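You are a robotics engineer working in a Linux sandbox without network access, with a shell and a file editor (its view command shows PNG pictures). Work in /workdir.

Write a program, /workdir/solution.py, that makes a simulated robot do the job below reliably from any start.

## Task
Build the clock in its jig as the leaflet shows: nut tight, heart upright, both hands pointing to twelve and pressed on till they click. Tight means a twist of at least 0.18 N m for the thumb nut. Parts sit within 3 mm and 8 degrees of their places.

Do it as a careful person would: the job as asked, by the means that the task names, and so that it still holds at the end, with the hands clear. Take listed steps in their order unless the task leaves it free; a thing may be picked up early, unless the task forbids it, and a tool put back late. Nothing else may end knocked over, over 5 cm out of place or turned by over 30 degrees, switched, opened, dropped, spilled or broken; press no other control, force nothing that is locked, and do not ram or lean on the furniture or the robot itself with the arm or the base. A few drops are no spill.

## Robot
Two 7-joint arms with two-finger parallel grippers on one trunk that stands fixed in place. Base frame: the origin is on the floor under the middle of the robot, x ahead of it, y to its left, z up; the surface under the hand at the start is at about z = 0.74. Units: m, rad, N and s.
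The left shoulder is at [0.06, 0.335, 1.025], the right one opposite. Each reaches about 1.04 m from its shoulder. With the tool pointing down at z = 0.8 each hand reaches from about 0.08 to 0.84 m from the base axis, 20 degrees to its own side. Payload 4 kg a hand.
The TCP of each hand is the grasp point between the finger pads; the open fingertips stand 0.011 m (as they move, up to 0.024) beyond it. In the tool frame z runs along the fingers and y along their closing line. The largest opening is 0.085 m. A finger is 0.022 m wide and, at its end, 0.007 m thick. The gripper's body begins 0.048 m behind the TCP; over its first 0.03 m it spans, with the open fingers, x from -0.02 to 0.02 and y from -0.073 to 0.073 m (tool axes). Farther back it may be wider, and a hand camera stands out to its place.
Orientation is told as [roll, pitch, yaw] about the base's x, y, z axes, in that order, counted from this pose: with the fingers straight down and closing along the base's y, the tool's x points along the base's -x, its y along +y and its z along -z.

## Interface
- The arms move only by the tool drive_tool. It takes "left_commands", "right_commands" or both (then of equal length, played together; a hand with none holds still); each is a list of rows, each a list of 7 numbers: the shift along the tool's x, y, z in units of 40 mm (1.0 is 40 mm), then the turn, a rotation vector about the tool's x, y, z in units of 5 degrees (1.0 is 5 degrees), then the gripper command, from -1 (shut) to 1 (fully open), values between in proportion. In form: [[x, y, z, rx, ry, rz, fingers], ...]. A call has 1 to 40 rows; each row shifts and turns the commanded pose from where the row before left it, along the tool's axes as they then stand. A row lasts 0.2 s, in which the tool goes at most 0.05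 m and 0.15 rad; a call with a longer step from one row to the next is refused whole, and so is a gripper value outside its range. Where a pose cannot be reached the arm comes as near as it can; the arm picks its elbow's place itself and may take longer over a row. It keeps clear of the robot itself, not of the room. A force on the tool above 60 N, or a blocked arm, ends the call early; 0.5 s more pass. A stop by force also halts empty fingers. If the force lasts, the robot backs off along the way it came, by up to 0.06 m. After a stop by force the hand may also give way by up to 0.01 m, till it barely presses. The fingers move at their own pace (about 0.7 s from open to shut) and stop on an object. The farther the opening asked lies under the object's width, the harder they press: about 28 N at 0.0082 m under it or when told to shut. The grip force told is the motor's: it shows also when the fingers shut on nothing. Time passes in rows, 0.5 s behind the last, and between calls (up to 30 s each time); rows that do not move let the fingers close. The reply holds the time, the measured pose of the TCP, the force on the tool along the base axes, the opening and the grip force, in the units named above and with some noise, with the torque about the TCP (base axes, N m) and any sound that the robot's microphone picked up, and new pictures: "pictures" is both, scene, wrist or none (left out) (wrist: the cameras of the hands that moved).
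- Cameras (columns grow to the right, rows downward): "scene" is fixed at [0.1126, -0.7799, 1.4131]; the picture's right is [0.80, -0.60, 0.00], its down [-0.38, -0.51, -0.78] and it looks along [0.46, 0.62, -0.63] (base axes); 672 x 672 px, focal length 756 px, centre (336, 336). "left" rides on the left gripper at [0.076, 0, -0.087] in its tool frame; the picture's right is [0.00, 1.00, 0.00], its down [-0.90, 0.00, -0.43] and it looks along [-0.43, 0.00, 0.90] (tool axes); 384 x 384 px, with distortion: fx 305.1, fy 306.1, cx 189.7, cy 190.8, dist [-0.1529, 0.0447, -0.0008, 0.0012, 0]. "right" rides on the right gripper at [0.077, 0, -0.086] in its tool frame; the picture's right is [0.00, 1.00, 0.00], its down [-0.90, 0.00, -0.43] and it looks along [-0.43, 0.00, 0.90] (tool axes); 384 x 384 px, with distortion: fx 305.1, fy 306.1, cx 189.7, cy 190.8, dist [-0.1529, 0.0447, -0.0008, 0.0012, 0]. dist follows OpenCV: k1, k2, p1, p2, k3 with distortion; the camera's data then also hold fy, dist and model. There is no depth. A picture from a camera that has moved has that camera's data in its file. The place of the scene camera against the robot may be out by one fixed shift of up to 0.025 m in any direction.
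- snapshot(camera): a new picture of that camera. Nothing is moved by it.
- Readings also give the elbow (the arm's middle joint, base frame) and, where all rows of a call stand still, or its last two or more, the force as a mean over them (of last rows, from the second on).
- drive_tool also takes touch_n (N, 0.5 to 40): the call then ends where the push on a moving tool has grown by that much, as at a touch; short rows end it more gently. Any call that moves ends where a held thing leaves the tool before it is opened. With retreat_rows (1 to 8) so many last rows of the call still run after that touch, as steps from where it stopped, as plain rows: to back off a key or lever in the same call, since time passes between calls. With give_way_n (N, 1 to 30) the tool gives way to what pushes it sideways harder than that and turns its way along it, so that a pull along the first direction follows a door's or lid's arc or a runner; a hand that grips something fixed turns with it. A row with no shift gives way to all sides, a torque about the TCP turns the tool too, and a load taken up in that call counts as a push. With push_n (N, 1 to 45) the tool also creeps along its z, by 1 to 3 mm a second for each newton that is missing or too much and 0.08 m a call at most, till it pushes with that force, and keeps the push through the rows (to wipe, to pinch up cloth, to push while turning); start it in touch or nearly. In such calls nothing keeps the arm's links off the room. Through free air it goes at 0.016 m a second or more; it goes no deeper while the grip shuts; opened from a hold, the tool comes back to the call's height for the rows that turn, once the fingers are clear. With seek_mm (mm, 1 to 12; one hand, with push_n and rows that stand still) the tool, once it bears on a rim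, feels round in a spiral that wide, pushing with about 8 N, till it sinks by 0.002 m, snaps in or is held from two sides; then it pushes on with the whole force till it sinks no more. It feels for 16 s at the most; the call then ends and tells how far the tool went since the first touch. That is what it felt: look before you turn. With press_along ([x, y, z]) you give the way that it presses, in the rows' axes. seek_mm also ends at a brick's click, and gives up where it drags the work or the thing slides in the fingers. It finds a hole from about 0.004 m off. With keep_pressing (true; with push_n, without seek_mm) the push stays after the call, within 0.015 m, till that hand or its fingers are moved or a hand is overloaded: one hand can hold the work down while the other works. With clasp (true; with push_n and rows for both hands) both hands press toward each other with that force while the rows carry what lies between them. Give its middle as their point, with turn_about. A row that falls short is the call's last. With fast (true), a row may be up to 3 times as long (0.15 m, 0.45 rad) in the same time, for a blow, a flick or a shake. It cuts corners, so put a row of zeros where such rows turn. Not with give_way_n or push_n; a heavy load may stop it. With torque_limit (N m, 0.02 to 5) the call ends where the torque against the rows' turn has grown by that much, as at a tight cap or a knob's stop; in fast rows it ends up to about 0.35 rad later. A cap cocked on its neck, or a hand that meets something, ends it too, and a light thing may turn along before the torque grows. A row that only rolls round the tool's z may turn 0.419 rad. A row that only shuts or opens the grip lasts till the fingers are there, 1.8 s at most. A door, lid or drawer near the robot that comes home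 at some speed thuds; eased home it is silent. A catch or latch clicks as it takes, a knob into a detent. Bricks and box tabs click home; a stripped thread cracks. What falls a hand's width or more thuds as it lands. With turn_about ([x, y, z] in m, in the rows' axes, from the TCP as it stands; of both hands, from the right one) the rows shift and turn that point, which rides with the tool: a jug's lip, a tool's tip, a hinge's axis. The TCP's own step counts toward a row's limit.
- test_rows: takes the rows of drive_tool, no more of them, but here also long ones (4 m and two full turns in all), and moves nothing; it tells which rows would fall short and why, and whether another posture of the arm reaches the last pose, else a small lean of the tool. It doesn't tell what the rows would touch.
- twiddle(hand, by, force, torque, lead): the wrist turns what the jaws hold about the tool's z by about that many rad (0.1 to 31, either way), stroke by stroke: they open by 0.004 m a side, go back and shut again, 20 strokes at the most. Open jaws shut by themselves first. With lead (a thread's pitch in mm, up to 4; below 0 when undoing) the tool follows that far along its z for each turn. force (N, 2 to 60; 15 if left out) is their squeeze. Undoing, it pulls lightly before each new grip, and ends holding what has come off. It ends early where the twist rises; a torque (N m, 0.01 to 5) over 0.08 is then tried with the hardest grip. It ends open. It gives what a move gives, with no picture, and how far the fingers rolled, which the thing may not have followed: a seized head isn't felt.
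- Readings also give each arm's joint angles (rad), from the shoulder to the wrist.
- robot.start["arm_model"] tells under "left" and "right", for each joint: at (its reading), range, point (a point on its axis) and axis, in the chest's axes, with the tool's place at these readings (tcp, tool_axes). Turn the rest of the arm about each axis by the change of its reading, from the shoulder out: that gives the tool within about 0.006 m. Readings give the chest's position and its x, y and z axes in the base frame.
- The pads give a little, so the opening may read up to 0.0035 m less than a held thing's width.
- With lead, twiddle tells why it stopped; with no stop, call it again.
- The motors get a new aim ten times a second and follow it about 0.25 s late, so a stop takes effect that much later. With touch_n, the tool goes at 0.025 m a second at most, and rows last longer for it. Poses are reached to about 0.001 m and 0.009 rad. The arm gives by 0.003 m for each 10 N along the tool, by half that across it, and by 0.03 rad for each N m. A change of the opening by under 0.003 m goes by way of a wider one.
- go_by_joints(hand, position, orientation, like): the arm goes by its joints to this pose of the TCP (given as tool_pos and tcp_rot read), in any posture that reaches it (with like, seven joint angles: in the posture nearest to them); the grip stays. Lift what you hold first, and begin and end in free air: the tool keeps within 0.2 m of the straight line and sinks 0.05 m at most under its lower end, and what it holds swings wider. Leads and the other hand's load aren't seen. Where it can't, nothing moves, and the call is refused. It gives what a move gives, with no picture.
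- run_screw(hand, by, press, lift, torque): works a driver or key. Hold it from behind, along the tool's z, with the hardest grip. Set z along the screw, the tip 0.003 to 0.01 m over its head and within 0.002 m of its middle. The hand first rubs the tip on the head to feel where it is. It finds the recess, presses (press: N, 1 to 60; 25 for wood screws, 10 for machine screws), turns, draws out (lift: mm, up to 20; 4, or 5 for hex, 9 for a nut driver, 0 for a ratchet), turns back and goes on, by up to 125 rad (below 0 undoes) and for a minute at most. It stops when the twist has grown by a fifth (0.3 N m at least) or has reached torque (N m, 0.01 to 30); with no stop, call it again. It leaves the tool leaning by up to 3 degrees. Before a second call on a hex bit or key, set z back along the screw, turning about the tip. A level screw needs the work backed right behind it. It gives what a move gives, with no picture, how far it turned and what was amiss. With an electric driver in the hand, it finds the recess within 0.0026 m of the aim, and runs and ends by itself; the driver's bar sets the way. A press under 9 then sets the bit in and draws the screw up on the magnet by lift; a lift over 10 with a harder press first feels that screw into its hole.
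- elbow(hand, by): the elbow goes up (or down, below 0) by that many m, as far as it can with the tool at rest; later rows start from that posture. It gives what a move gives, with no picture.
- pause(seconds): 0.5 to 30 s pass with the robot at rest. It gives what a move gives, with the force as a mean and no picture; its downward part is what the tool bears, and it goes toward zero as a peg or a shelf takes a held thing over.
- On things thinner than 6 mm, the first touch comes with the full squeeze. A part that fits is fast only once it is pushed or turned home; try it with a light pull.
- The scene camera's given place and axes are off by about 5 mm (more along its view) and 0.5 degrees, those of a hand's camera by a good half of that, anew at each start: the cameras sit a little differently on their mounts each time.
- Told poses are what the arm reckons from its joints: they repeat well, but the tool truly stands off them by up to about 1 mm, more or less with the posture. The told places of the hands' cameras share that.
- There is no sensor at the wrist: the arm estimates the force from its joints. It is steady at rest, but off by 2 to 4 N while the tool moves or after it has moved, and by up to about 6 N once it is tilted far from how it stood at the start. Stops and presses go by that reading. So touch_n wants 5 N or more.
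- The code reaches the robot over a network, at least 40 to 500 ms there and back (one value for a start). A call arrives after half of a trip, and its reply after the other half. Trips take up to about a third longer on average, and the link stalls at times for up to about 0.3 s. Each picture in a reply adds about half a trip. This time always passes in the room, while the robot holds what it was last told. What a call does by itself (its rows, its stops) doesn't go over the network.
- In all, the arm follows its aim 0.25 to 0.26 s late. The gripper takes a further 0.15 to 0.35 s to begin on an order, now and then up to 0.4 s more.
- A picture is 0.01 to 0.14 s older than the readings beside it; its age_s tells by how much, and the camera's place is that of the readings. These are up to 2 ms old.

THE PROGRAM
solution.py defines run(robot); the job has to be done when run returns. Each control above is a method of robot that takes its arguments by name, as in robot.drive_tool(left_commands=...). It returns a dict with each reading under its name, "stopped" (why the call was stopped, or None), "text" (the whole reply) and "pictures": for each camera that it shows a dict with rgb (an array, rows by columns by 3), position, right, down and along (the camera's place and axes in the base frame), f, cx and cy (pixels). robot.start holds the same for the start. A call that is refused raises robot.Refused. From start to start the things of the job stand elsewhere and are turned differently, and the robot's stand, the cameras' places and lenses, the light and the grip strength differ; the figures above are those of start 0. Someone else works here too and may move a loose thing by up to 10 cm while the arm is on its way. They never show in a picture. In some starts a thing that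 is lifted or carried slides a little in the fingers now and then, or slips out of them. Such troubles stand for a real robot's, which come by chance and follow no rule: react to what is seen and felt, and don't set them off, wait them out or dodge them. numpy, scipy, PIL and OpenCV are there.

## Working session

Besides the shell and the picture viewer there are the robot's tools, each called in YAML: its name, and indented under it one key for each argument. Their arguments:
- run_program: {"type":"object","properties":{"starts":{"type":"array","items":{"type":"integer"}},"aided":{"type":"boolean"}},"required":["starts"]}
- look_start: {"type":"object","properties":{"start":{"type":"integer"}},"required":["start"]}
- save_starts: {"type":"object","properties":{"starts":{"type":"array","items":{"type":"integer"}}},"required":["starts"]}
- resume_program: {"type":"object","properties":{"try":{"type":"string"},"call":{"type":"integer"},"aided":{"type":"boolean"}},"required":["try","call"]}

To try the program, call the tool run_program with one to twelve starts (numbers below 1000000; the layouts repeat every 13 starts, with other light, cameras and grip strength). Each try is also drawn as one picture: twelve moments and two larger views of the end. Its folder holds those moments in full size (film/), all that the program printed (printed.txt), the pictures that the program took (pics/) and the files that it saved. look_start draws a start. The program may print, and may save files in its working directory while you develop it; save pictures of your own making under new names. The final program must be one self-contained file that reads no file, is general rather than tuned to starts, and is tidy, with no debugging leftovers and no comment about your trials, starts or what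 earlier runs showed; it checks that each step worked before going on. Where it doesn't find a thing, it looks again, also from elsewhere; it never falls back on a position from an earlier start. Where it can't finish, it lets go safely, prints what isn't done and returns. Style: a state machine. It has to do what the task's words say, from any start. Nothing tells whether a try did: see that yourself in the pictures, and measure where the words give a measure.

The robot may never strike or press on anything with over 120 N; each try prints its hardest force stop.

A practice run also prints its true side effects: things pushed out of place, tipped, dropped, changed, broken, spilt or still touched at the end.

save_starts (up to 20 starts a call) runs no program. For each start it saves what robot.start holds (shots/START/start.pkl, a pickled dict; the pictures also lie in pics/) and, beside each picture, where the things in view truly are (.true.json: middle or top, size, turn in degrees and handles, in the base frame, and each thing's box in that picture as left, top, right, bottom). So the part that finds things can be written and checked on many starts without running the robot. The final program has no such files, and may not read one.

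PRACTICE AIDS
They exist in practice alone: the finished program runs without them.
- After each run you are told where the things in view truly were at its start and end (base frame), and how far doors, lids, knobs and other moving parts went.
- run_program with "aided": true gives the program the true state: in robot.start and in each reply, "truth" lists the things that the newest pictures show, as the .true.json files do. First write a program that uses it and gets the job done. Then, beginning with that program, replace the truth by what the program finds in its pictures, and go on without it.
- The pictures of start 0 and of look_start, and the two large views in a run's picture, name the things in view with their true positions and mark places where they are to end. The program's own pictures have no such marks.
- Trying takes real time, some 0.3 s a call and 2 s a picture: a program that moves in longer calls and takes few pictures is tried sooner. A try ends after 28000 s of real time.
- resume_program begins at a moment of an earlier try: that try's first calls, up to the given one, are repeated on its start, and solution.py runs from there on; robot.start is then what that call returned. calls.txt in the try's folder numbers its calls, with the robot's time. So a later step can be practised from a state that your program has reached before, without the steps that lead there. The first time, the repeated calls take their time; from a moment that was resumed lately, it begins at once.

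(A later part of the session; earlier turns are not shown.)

```bash
cd /workdir && sed -n '/check movement/,$p' runs/012_start5/debug.txt | cut -c1-180 | head -60; grep -h -E "twiddle|NUT" runs/012_start{0,4,7}/debug.txt | cut -c1-250
```

```text
#34 t131.2 check movement (151)
CHECK movement: the right hand does not come up: None
#36 t135.4 recover movement (156)
#39 t141.7 locate movement (161)
   #41 search movement (615.5,-131.5,750.3 yaw0.2 lean0.0) iou 0.86 ag 0.71 paint black 17.5s
#41 t146.2 plan movement (185)
   cost 0.05 right grasp[584.1,5.3,761.8,-100,0] put[614.1,-130.1,772.5,-180,-1] w56.0 op65.0 final True 0.0s
#41 t146.2 locate pink peg at 10 (185)
   #43 search pink peg at 10 (683.2,-217.1,740.0 yaw0.9 lean0.0) iou 0.90 ag 0.94 paint pink 0.4s
#43 t169.4 plan pink peg at 10 (202)
   cost 0.18 right grasp[683.2,-217.1,774.3,-210,0] put[680.0,-300.0,774.3,-180,0] w19.8 op28.8 final False 0.3s
#43 t169.4 grasp pink peg at 10 (202)
   #44 fit pink (683.4,-217.5,740.0 yaw0.9 lean0.0) ag 0.99 d[ 0.2 -0.4 -0. ] w[0. 0. 0.]
   opening 19.7 tool-put 
#47 t180.8 set_down pink peg at 10 (214)
   #48 hold d[-0.   1.4  1.4] w[ 0.3 -6.9 -0. ] lean 7 ag 0.91 0.2s truth-fit [-0.3 -0.7 -1.1] tilt 0 yaw -0
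#51 t191.0 locate pink peg at 10 (227)
   #53 search pink peg at 10 (683.7,-300.3,740.0 yaw-1.4 lean0.0) iou 0.88 ag 0.98 paint pink 0.3s
#53 t196.6 plan pink peg at 10 (233)
   cost 0.18 right grasp[683.2,-217.1,774.3,-210,0] put[680.0,-300.0,774.3,-180,0] w19.8 op28.8 final False 0.0s
#53 t196.6 locate minute hand (234)
   #55 search minute hand (487.6,-173.1,740.0 yaw108.7 lean0.0) iou 0.91 ag 0.89 paint red 1.0s
#55 t203.2 plan minute hand (242)
   cost 0.18 right grasp[683.2,-217.1,774.3,-210,0] put[680.0,-300.0,774.3,-180,0] w19.8 op28.8 final False 0.0s
#55 t203.2 locate dial (243)
   #57 search dial (596.4,-463.9,740.1 yaw171.5 lean0.0) ag 0.97 0.2s
#57 t210.9 plan dial (252)
   cost 0.29 right grasp[596.4,-463.9,774.3,-240,0] put[615.5,-131.5,800.8,-52,0] w41.9 op50.9 final True 0.2s
#57 t210.9 grasp dial (252)
   #58 fit DIAL (596.4,-464.0,739.9 yaw171.5 lean0.0) ag 1.00 d[ 0.  -0.1 -0.2] w[ 0.  0. -0.]
   opening 40.3 tool-put 
#61 t222.1 align dial (264)
   #62 hold d[-2.5  0.6 -0.2] w[-0.2 -0.5 -0.1] lean 1 ag 0.93 1.2s truth-fit [ 1.2 -0.   1.1] tilt 0 yaw -0
#63 t232.3 seat dial (280)
   #65 t238.8 drive_tool {'push_n': 8} [ 613.7 -129.5  800.7] F [-2.3, 1.4, 6.4] op 0.0403 
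   opening 40.3 tool-put [-0.1  0.9  0. ]
#65 t238.8 check dial (289)
CHECK dial: the right hand does not come up: None
#67 t243.4 recover dial (295)
#70 t251.1 locate dial (303)
   #72 search dial (615.3,-131.6,766.2 yaw-0.1 lean0.1) ag 0.96 0.3s
#72 t255.7 plan dial (309)
   cost 0.29 right grasp[596.4,-463.9,774.3,-240,0] put[613.8,-130.4,800.7,-52,0] w41.9 op50.9 final True 0.0s
#72 t255.7 locate thumb nut (309)
   #74 search thumb nut (662.4,8.9,752.6 yaw92.4 lean90.0) iou 0.60 ag 0.29 paint orange 0.3s
   #76 search thumb nut (745.6,-32.3,740.0 yaw21.3 lean0.0) iou 0.76 ag 0.98 paint yellow 0.3s
   #78 search thumb nut (736.6,235.3,754.4 yaw-115.2 lean102.7) iou 0.67 ag 0.39 paint yellow 0.2s
#78 t272.4 survey thumb nut (330)
#88 t305.5 locate thumb nut (368)
   #90 search thumb nut (664.4,6.0,752.6 yaw102.6 lean90.0) iou 0.60 ag 0.28 paint orange 0.4s
   #92 search thumb nut (745.1,-32.5,740.0 yaw23.1 lean0.0) iou 0.76 ag 0.98 paint yellow 0.3s
   #94 search thumb nut (734.4,239.2,754.5 yaw-107.5 lean103.6) iou 0.66 ag 0.37 paint yellow 0.2s
#94 t322.9 survey thumb nut (390)
#104 t354.1 locate thumb nut (425)
   #106 search thumb nut (663.9,7.6,752.7 yaw135.5 lean90.0) iou 0.59 ag 0.30 paint orange 0.3s
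   #108 search thumb nut (734.2,236.1,754.3 yaw-135.1 lean102.1) iou 0.67 ag 0.39 paint yellow 0.2s
   #110 search thumb nut (745.3,-32.4,740.0 yaw-6.0 lean0.0) iou 0.75 ag 0.95 paint yellow 0.4s
#110 t371.1 survey thumb nut (446)
#120 t407.4 locate thumb nut (484)
   #122 search thumb nut (734.7,237.9,754.5 yaw-84.2 lean103.9) iou 0.65 ag 0.39 paint yellow 0.3s
   #91 fit NUT (771.2,-67.1,740.0 yaw13.0 lean0.0) ag 0.88 d[-0.2 -0.1  0. ] w[-0.   0.   0.4]
   #100 fit NUT (614.6,-180.8,791.2 yaw3.5 lean0.0) ag 0.74 d[ 0.  -0.4  0. ] w[0. 0. 3.]
   #103 t399.4 twiddle {'hand': 'right', 'by': 31, 'force': 15, 'torque': 0.27} [ 614.2 -180.2  809.6] F [-1.5, 1.2, 0.5] op 0.0376 fingers rolled: 15.708 | strokes: 6
   #104 t472.2 twiddle {'hand': 'right', 'by': 31, 'force': 15, 'torque': 0.27} [ 613.2 -179.9  809. ] F [-0.1, 0.2, -0.9] op 0.0376 fingers rolled: 15.533 | strokes: 6
   #105 t520.1 twiddle {'hand': 'right', 'by': 31, 'force': 15, 'torque': 0.27} [ 613.3 -179.5  809. ] F [1.3, 0.4, 0.2] op 0.0355 fingers rolled: 6.51 | strokes: 5 | stopped: the twist at the wrist rose to the torque asked for
   #106 t531.4 twiddle {'hand': 'right', 'by': 31, 'force': 15, 'torque': 0.27} [ 613.1 -179.8  809.1] F [-0.2, 0.4, -0.5] op 0.0355 fingers rolled: 0.035 | strokes: 2 | stopped: the twist at the wrist rose to the torque asked for
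   #110 fit NUT (614.7,-181.1,785.5 yaw7.3 lean0.0) ag 0.82 d[ 0.2 -0.7  0.3] w[0.  0.  6.8]
   #110 fit NUT (614.7,-181.2,785.5 yaw13.2 lean0.0) ag 0.81 d[ 0.1 -0.8  0.3] w[ 0.   0.  -2.4]
   #110 fit NUT (614.7,-181.2,785.7 yaw7.5 lean0.0) ag 0.82 d[ 0.2 -0.8 -2.5] w[0.  0.  6.9]
   #110 fit NUT (614.7,-181.2,785.7 yaw13.2 lean0.0) ag 0.81 d[ 0.2 -0.8 -2.6] w[ 0.   0.  -2.3]
   #110 fit NUT (614.8,-181.3,786.2 yaw-4.4 lean0.0) ag 0.72 d[ 0.3 -0.8 -5. ] w[ 0.  0. -5.]
   #110 fit NUT (614.7,-181.3,785.8 yaw13.4 lean0.0) ag 0.76 d[ 0.2 -0.8 -5.4] w[ 0.   0.  -2.1]
   #62 fit NUT (760.1,249.3,739.9 yaw15.2 lean0.0) ag 0.94 d[ 0.9 -1.  -0.1] w[-0.   0.  -0.3]
   #81 fit NUT (529.4,-8.7,740.0 yaw6.2 lean0.0) ag 0.97 d[-0.2 -0.2  0. ] w[-0.  -0.  -0.1]
   #90 fit NUT (613.7,-178.9,791.4 yaw1.0 lean0.0) ag 0.96 d[-0.4 -0.2  0.4] w[0.  0.  0.2]
   #93 t358.1 twiddle {'hand': 'right', 'by': 31, 'force': 15, 'torque': 0.27} [ 613.5 -179.8  809.1] F [-0.1, -0.7, 1.2] op 0.0367 fingers rolled: 15.307 | strokes: 7
   #94 t400.8 twiddle {'hand': 'right', 'by': 31, 'force': 15, 'torque': 0.27} [ 613.6 -179.4  809. ] F [-0.7, -0.5, 0.0] op 0.0364 fingers rolled: 3.299 | strokes: 5 | stopped: the twist at the wrist rose to the torque asked for
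   #95 t463.9 twiddle {'hand': 'right', 'by': 31, 'force': 15, 'torque': 0.27} [ 613.6 -178.8  809.1] F [-1.1, -0.6, 0.4] op 0.0355 fingers rolled: 8.203 | strokes: 7
   #96 t506.2 twiddle {'hand': 'right', 'by': 31, 'force': 15, 'torque': 0.27} [ 613.7 -179.1  809. ] F [-0.2, 0.3, 0.3] op 0.0355 fingers rolled: 7.592 | strokes: 5 | stopped: the twist at the wrist rose to the torque asked for
   #97 t518.2 twiddle {'hand': 'right', 'by': 31, 'force': 15, 'torque': 0.27} [ 613.8 -178.9  809.2] F [-0.1, -0.2, 0.7] op 0.0355 fingers rolled: 0.035 | strokes: 2 | stopped: the twist at the wrist rose to the torque asked for
   #101 fit NUT (613.5,-178.8,784.6 yaw5.7 lean0.0) ag 0.73 d[-0.7 -0.2 -0.3] w[0. 0. 5.]
   #101 fit NUT (613.5,-178.8,784.6 yaw9.8 lean0.0) ag 0.74 d[-0.7 -0.2 -0.3] w[ 0.   0.  -5.9]
   #101 fit NUT (613.5,-178.8,784.7 yaw5.5 lean0.0) ag 0.73 d[-0.6 -0.2 -3.2] w[0.  0.  4.8]
   #101 fit NUT (613.5,-178.9,784.7 yaw9.7 lean0.0) ag 0.74 d[-0.7 -0.2 -3.2] w[ 0.  0. -6.]
   #101 fit NUT (613.6,-178.9,784.9 yaw5.2 lean0.0) ag 0.72 d[-0.6 -0.3 -6.1] w[0.  0.  4.5]
   #101 fit NUT (613.6,-178.9,784.9 yaw9.5 lean0.0) ag 0.74 d[-0.6 -0.3 -6.1] w[ 0.   0.  -6.2]
   #73 fit NUT (614.6,-335.3,740.0 yaw0.9 lean0.0) ag 0.98 d[ 0.2 -0.1 -0. ] w[-0.   0.  -0.3]
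   #82 fit NUT (614.5,-180.8,790.9 yaw-0.4 lean0.0) ag 0.93 d[-0.4 -0.2  0.2] w[ 0.   0.  -0.6]
   #85 t324.8 twiddle {'hand': 'right', 'by': 31, 'force': 15, 'torque': 0.27} [ 613.9 -179.7  809.7] F [0.6, 0.9, -0.6] op 0.0364 fingers rolled: 15.708 | strokes: 6
   #86 t396.9 twiddle {'hand': 'right', 'by': 31, 'force': 15, 'torque': 0.27} [ 614.3 -179.1  809.2] F [0.3, 0.1, -0.6] op 0.0356 fingers rolled: 15.708 | strokes: 6
   #87 t444.9 twiddle {'hand': 'right', 'by': 31, 'force': 15, 'torque': 0.27} [ 614.5 -179.6  809.4] F [0.8, 0.8, -1.4] op 0.0356 fingers rolled: 6.336 | strokes: 5 | stopped: the twist at the wrist rose to the torque asked for
   #88 t456.3 twiddle {'hand': 'right', 'by': 31, 'force': 15, 'torque': 0.27} [ 614.7 -179.8  809.5] F [-0.2, 0.0, -1.0] op 0.0356 fingers rolled: 0.035 | strokes: 2 | stopped: the twist at the wrist rose to the torque asked for
   #92 fit NUT (614.5,-180.3,785.0 yaw2.6 lean0.0) ag 0.80 d[-0.3  0.3  0.2] w[0.  0.  2.4]
   #92 fit NUT (614.5,-180.3,785.0 yaw8.1 lean0.0) ag 0.77 d[-0.3  0.3  0.2] w[ 0.   0.  -7.1]
   #92 fit NUT (614.5,-180.3,785.0 yaw2.4 lean0.0) ag 0.80 d[-0.3  0.3 -2.7] w[0.  0.  2.2]
   #92 fit NUT (614.6,-180.3,785.2 yaw8.0 lean0.0) ag 0.77 d[-0.3  0.3 -2.6] w[ 0.   0.  -7.2]
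   #92 fit NUT (614.5,-180.3,785.2 yaw2.5 lean0.0) ag 0.79 d[-0.3  0.3 -5.6] w[0.  0.  2.3]
   #92 fit NUT (614.6,-180.3,786.0 yaw12.0 lean0.0) ag 0.67 d[-0.2  0.3 -4.8] w[ 0.   0.  -3.3]
```

```bash
cd /workdir && grep -h " hold d" runs/012_start{0,2,5,7}/debug.txt | cut -c1-150; grep -h "slipped" -B3 runs/012_start0/debug.txt | cut -c1-170
```

```text
   #32 hold d[-0.4  1.   1. ] w[ 0. -0.  0.] lean 0 ag 0.72 0.5s truth-fit [-0.2 -1.7 -1. ] tilt 0 yaw -0
   #45 hold d[-1.9  1.4  3.4] w[-1.  12.5 -0.2] lean 12 ag 0.78 0.5s truth-fit [-0.5 -1.1  0.1] tilt 13 yaw 0
   #60 hold d[-0.   0.9  0.4] w[ 0.3 -8.2  0.1] lean 8 ag 0.95 0.3s truth-fit [ 1.3 -1.4 -1.2] tilt 2 yaw 0
   #78 hold d[-0.2  0.3  0.6] w[ -0.2  -0.4 -10.7] lean 1 ag 0.91 1.1s truth-fit [-0.8 -0.5  0.6] tilt 0 yaw 1
   #95 hold d[-0.3  1.2  1.9] w[-0.  -1.7 -0.4] lean 2 ag 0.65 0.3s truth-fit [ 1.1 -1.1 -1.3] tilt 0 yaw 9
   #117 hold d[-1.6  0.7  3.8] w[ 0.  -3.1  0.3] lean 3 ag 0.79 0.1s truth-fit [ 2.  -0.3 -3.3] tilt 0 yaw 0
   #135 hold d[-0.   1.3 -0.7] w[ 0.5  3.7 -0.3] lean 4 ag 0.80 0.1s truth-fit [-0.8 -1.8  0.2] tilt 2 yaw -0
   #143 hold d[0.  0.2 0.5] w[-0.1 -0.8  0.6] lean 1 ag 0.98 0.1s truth-fit [ 0.  -1.8 -0.1] tilt 4 yaw 0
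   #153 hold d[-0.   1.2 -0.6] w[0.3 3.1 0.5] lean 3 ag 0.90 0.1s truth-fit [-0.4 -1.6  0.3] tilt 1 yaw 1
   #161 hold d[-0.   0.  -0.2] w[-0.1  0.6  0.2] lean 0 ag 0.76 0.1s truth-fit [-0.4 -1.5  0.5] tilt 3 yaw 1
   #171 hold d[-0.   1.4  0.1] w[0.3 3.8 0.5] lean 3 ag 0.85 0.1s truth-fit [ 0.1 -1.5  0.2] tilt 0 yaw 1
   #179 hold d[-0.  -0.1 -0.2] w[-0.  -1.1  0.1] lean 1 ag 0.97 0.1s truth-fit [-0.  -1.2 -0.1] tilt 3 yaw 1
   #189 hold d[-0.   1.4 -0. ] w[0.3 3.6 0.1] lean 3 ag 0.97 0.1s truth-fit [-0.  -1.7  0.4] tilt 1 yaw 1
   #197 hold d[-0.   0.1 -0.3] w[0.1 0.2 0.3] lean 0 ag 0.80 0.1s truth-fit [-1.  -1.8  0.3] tilt 3 yaw 1
   #207 hold d[0.  1.4 2.8] w[  0.4 -29.2   0.4] lean 29 ag 0.73 0.1s truth-fit [ 1.9 -1.1 -2.5] tilt 0 yaw 0
   #215 hold d[  9.7  -1.  -17.5] w[-0.4 -9.7 -0.1] lean 10 ag 0.85 0.1s truth-fit [-7.1 -0.4 15.4] tilt 29 yaw 1
   #226 hold d[2.4 1.2 3.4] w[1.8 1.4 0.9] lean 2 ag 0.99 0.2s truth-fit [-0.6 -1.  -0.4] tilt 1 yaw 1
   #237 hold d[-0.   1.4 -0.5] w[0.4 4.2 0.2] lean 4 ag 0.76 0.1s truth-fit [-1.1 -2.1  0.4] tilt 1 yaw -0
   #245 hold d[-0.1  0.2 -0.6] w[-0.  -0.3  0.4] lean 1 ag 0.76 0.1s truth-fit [-1.  -2.2  1.1] tilt 4 yaw 0
   #255 hold d[-0.   1.3 -0.6] w[0.2 4.3 0.4] lean 4 ag 0.76 0.2s truth-fit [-0.6 -1.1  1.3] tilt 1 yaw -0
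   #263 hold d[-0.   0.1  0.2] w[ 0.1 -0.2  0.2] lean 1 ag 0.77 0.1s truth-fit [-0.9 -1.5  1.2] tilt 4 yaw 1
   #273 hold d[-0.   1.4 -0.9] w[0.7 4.1 0.3] lean 4 ag 0.80 0.1s truth-fit [-1.  -2.   0.2] tilt 2 yaw 1
   #281 hold d[-0.1 -0.  -1.1] w[-0.1  0.5  0.4] lean 0 ag 0.75 0.2s truth-fit [-1.4 -1.9  1. ] tilt 4 yaw 1
   #291 hold d[ 0.  -0.2 -0.7] w[-0.2  4.   0.2] lean 4 ag 0.76 0.1s truth-fit [-1.3 -0.1  0.3] tilt 1 yaw 1
   #299 hold d[-0.   1.7 -0.1] w[ 0.4 -0.7  0.4] lean 1 ag 0.77 0.2s truth-fit [-1.3 -1.6  0.4] tilt 4 yaw 1
   #309 hold d[-0.   1.1  2.4] w[  0.4 -28.9  -0.3] lean 29 ag 0.72 0.2s truth-fit [ 1.2 -1.2 -1.3] tilt 2 yaw 0
   #317 hold d[  9.3  -0.6 -16.9] w[-0.5 -9.9  0.4] lean 10 ag 0.83 0.1s truth-fit [-7.7 -0.  16.1] tilt 29 yaw -0
   #41 hold d[-0.4  0.3  0.9] w[ 0.3 -0.8  0. ] lean 1 ag 0.78 0.5s truth-fit [-1.2 -0.2 -0.1] tilt 0 yaw -0
   #60 hold d[-0.2 -0.2 -0.1] w[0.1 0.2 0.2] lean 0 ag 0.76 1.0s truth-fit [-0.4  0.5  0.1] tilt 0 yaw -0
   #31 hold d[1.4 0.8 0.5] w[ 0.1  1.1 -0.5] lean 1 ag 0.61 0.3s truth-fit [ 0.4 -1.4  0.1] tilt 0 yaw 0
   #48 hold d[-0.   1.4  1.4] w[ 0.3 -6.9 -0. ] lean 7 ag 0.91 0.2s truth-fit [-0.3 -0.7 -1.1] tilt 0 yaw -0
   #62 hold d[-2.5  0.6 -0.2] w[-0.2 -0.5 -0.1] lean 1 ag 0.93 1.2s truth-fit [ 1.2 -0.   1.1] tilt 0 yaw -0
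   #31 hold d[-0.4  0.9  6.5] w[-0.  -0.8 -0. ] lean 1 ag 0.61 0.5s truth-fit [-0.1 -0.7 -1.5] tilt 0 yaw -0
   #46 hold d[-0.5  0.6  2. ] w[ 0.6 -1.   0.5] lean 91 ag 0.81 0.2s truth-fit [ 0.1 -1.1  0. ] tilt 90 yaw -35
   #60 hold d[-1.8  0.2  0. ] w[-0.1  0.1  0.6] lean 0 ag 0.81 1.0s truth-fit [ 0.5 -0.9 -0.8] tilt 0 yaw -0
   #77 hold d[-0.   0.9  0.8] w[-0.   0.3 -0.1] lean 0 ag 0.82 0.3s truth-fit [-0.7 -0.5  0.6] tilt 0 yaw -0
   #100 hold d[-1.   0.1  0.8] w[-0.3  3.9  0.3] lean 4 ag 0.91 0.1s truth-fit [1.4 0.  0.6] tilt 1 yaw 1
   #111 hold d[-0.   1.1  1. ] w[0.4 3.3 0.1] lean 3 ag 0.95 0.1s truth-fit [-0.3 -1.2 -1.4] tilt 0 yaw -0
   #127 hold d[0.3 1.3 0. ] w[ 0.5 -5.9  0.2] lean 6 ag 0.94 0.1s truth-fit [ 0.2 -1.3  0.1] tilt 0 yaw 1
   #135 hold d[-2.   0.1  1.8] w[0.  1.2 0.1] lean 1 ag 1.00 0.1s truth-fit [ 0.3 -1.2  0.1] tilt 6 yaw -0
   #145 hold d[-0.   1.   0.6] w[0.2 3.2 0.1] lean 3 ag 0.74 0.1s truth-fit [-0.8 -1.2 -0.5] tilt 1 yaw -0
   #153 hold d[-0.   0.1 -0.1] w[-0.   0.5 -0. ] lean 0 ag 0.76 0.2s truth-fit [-0.9 -0.7 -0.4] tilt 4 yaw -0
   #163 hold d[-0.   1.  -0.4] w[ 0.3  4.5 -0.1] lean 4 ag 0.77 0.1s truth-fit [-1.4 -0.7 -0.2] tilt 0 yaw -0
   #171 hold d[-0.   0.2 -0.1] w[ 0.  -1.1 -0. ] lean 1 ag 0.78 0.1s truth-fit [-0.8 -1.5  0.1] tilt 4 yaw 0
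   #181 hold d[0.  1.2 0.5] w[0.2 4.8 0.1] lean 5 ag 0.90 0.1s truth-fit [-1.2 -0.9 -0.7] tilt 0 yaw 0
   #189 hold d[-0.   0.   0.3] w[-0.1 -1.3 -0. ] lean 2 ag 0.76 0.1s truth-fit [-0.6 -1.2 -0.4] tilt 5 yaw 0
   #199 hold d[-0.   1.1  1.1] w[ 0.4  3.9 -0.1] lean 4 ag 0.72 0.1s truth-fit [-0.3 -1.4 -1.5] tilt 1 yaw -0
   #207 hold d[-0.   0.1 -0.2] w[ 0.1 -0.1  0. ] lean 1 ag 0.73 0.1s truth-fit [-0.8 -1.  -0.4] tilt 4 yaw -0
   #217 hold d[ 0.   1.2 -0. ] w[0.2 4.9 0.3] lean 5 ag 0.89 0.1s truth-fit [-0.6 -1.2 -0.8] tilt 0 yaw 1
   #225 hold d[-0.  -0.4 -0. ] w[-0.1 -1.6 -0.1] lean 2 ag 0.65 0.1s truth-fit [-0.2 -0.5 -0. ] tilt 5 yaw 0
   #235 hold d[-0.   1.2 -0.2] w[0.1 4.2 0.2] lean 4 ag 0.79 0.1s truth-fit [-1.5 -1.2 -0.2] tilt 0 yaw -0
   #243 hold d[-0.   0.2  0.2] w[ 0.  -0.5 -0. ] lean 1 ag 0.74 0.2s truth-fit [-1.4 -1.2 -0.1] tilt 4 yaw 1
   #253 hold d[0.  1.3 0. ] w[0.2 3.9 0.3] lean 4 ag 0.92 0.1s truth-fit [-0.7 -1.4 -0.6] tilt 0 yaw 0
   #261 hold d[-0.  -0.1  0.3] w[ 0.  -0.3 -0.2] lean 0 ag 0.75 0.1s truth-fit [-0.4 -0.6 -0.3] tilt 4 yaw -0
   #271 hold d[-0.   1.1  0.5] w[-0.1  4.2  0.2] lean 4 ag 0.89 0.1s truth-fit [-1.4 -0.7  0.2] tilt 0 yaw -0
   #279 hold d[0.2 0.1 2.9] w[  0.  -35.1  -0.1] lean 35 ag 0.72 0.2s truth-fit [ 1.1 -1.1 -2.1] tilt 4 yaw 0
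   #289 hold d[-0.   0.5  0.8] w[ 0.   5.1 -0.1] lean 5 ag 0.72 0.2s truth-fit [-1.1 -0.5  0.4] tilt 0 yaw -0
   #297 hold d[-0.   0.7  0.2] w[ 0.3 -1.4  0.1] lean 1 ag 0.76 0.2s truth-fit [-1.5 -0.9 -0.4] tilt 5 yaw -0
   #307 hold d[-0.   1.4  0.5] w[0.3 3.7 0.2] lean 4 ag 0.73 0.1s truth-fit [-1.  -0.9 -1. ] tilt 0 yaw -0
   #315 hold d[-0.1  0.1 -0.4] w[-0.1 -0.3 -0.1] lean 0 ag 0.74 0.1s truth-fit [-0.9 -1.3 -0. ] tilt 4 yaw 0
   #325 hold d[-0.   0.4 -0. ] w[-0.   4.1 -0.1] lean 4 ag 0.60 0.2s truth-fit [-1.3 -0.5 -0.3] tilt 0 yaw -0
   #333 hold d[-0.   0.6  0. ] w[ 0.1 -0.4  0.1] lean 0 ag 0.75 0.2s truth-fit [-0.8 -0.8 -0.7] tilt 4 yaw -0
   #343 hold d[-0.   1.3 -0. ] w[0.3 4.2 0.1] lean 4 ag 0.90 0.1s truth-fit [-1.8 -1.  -0.4] tilt 0 yaw -0
   #351 hold d[-0.   0.1 -0.3] w[ 0.  -0.5 -0.1] lean 1 ag 0.76 0.1s truth-fit [-1.  -1.7 -0.1] tilt 4 yaw -0
   #361 hold d[-0.   1.2 -0.1] w[0.2 4.1 0.2] lean 4 ag 0.74 0.2s truth-fit [-1.1 -1.6 -0.1] tilt 0 yaw 0
   #32 fit JIG (614.3,-178.7,738.3 yaw-0.1 lean0.0) ag 0.77 d[-0.2  2.6 -1.9] w[0.  0.  0.3]
#33 t133.1 seat movement (145)
   #34 t136.1 drive_tool {'touch_n': 6} [ 611.6 -180.1  796.7] F [-3.5, 0.9, 3.2] op 0.0076 stopped in row 9 (left): TOUCH
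SEAT movement: it slipped out of the fingers
--
   opening 17.3 tool-put 
#339 t1232.3 align square peg at 3 (1665)
   #340 t1233.5 drive_tool {} [ 477.6 -165.2  826.4] F [-0.4, -1.0, 0.0] op 0.0 stopped in row 2 (right): the held thing left the tool
ALIGN square peg at 3: it slipped out of the fingers
```

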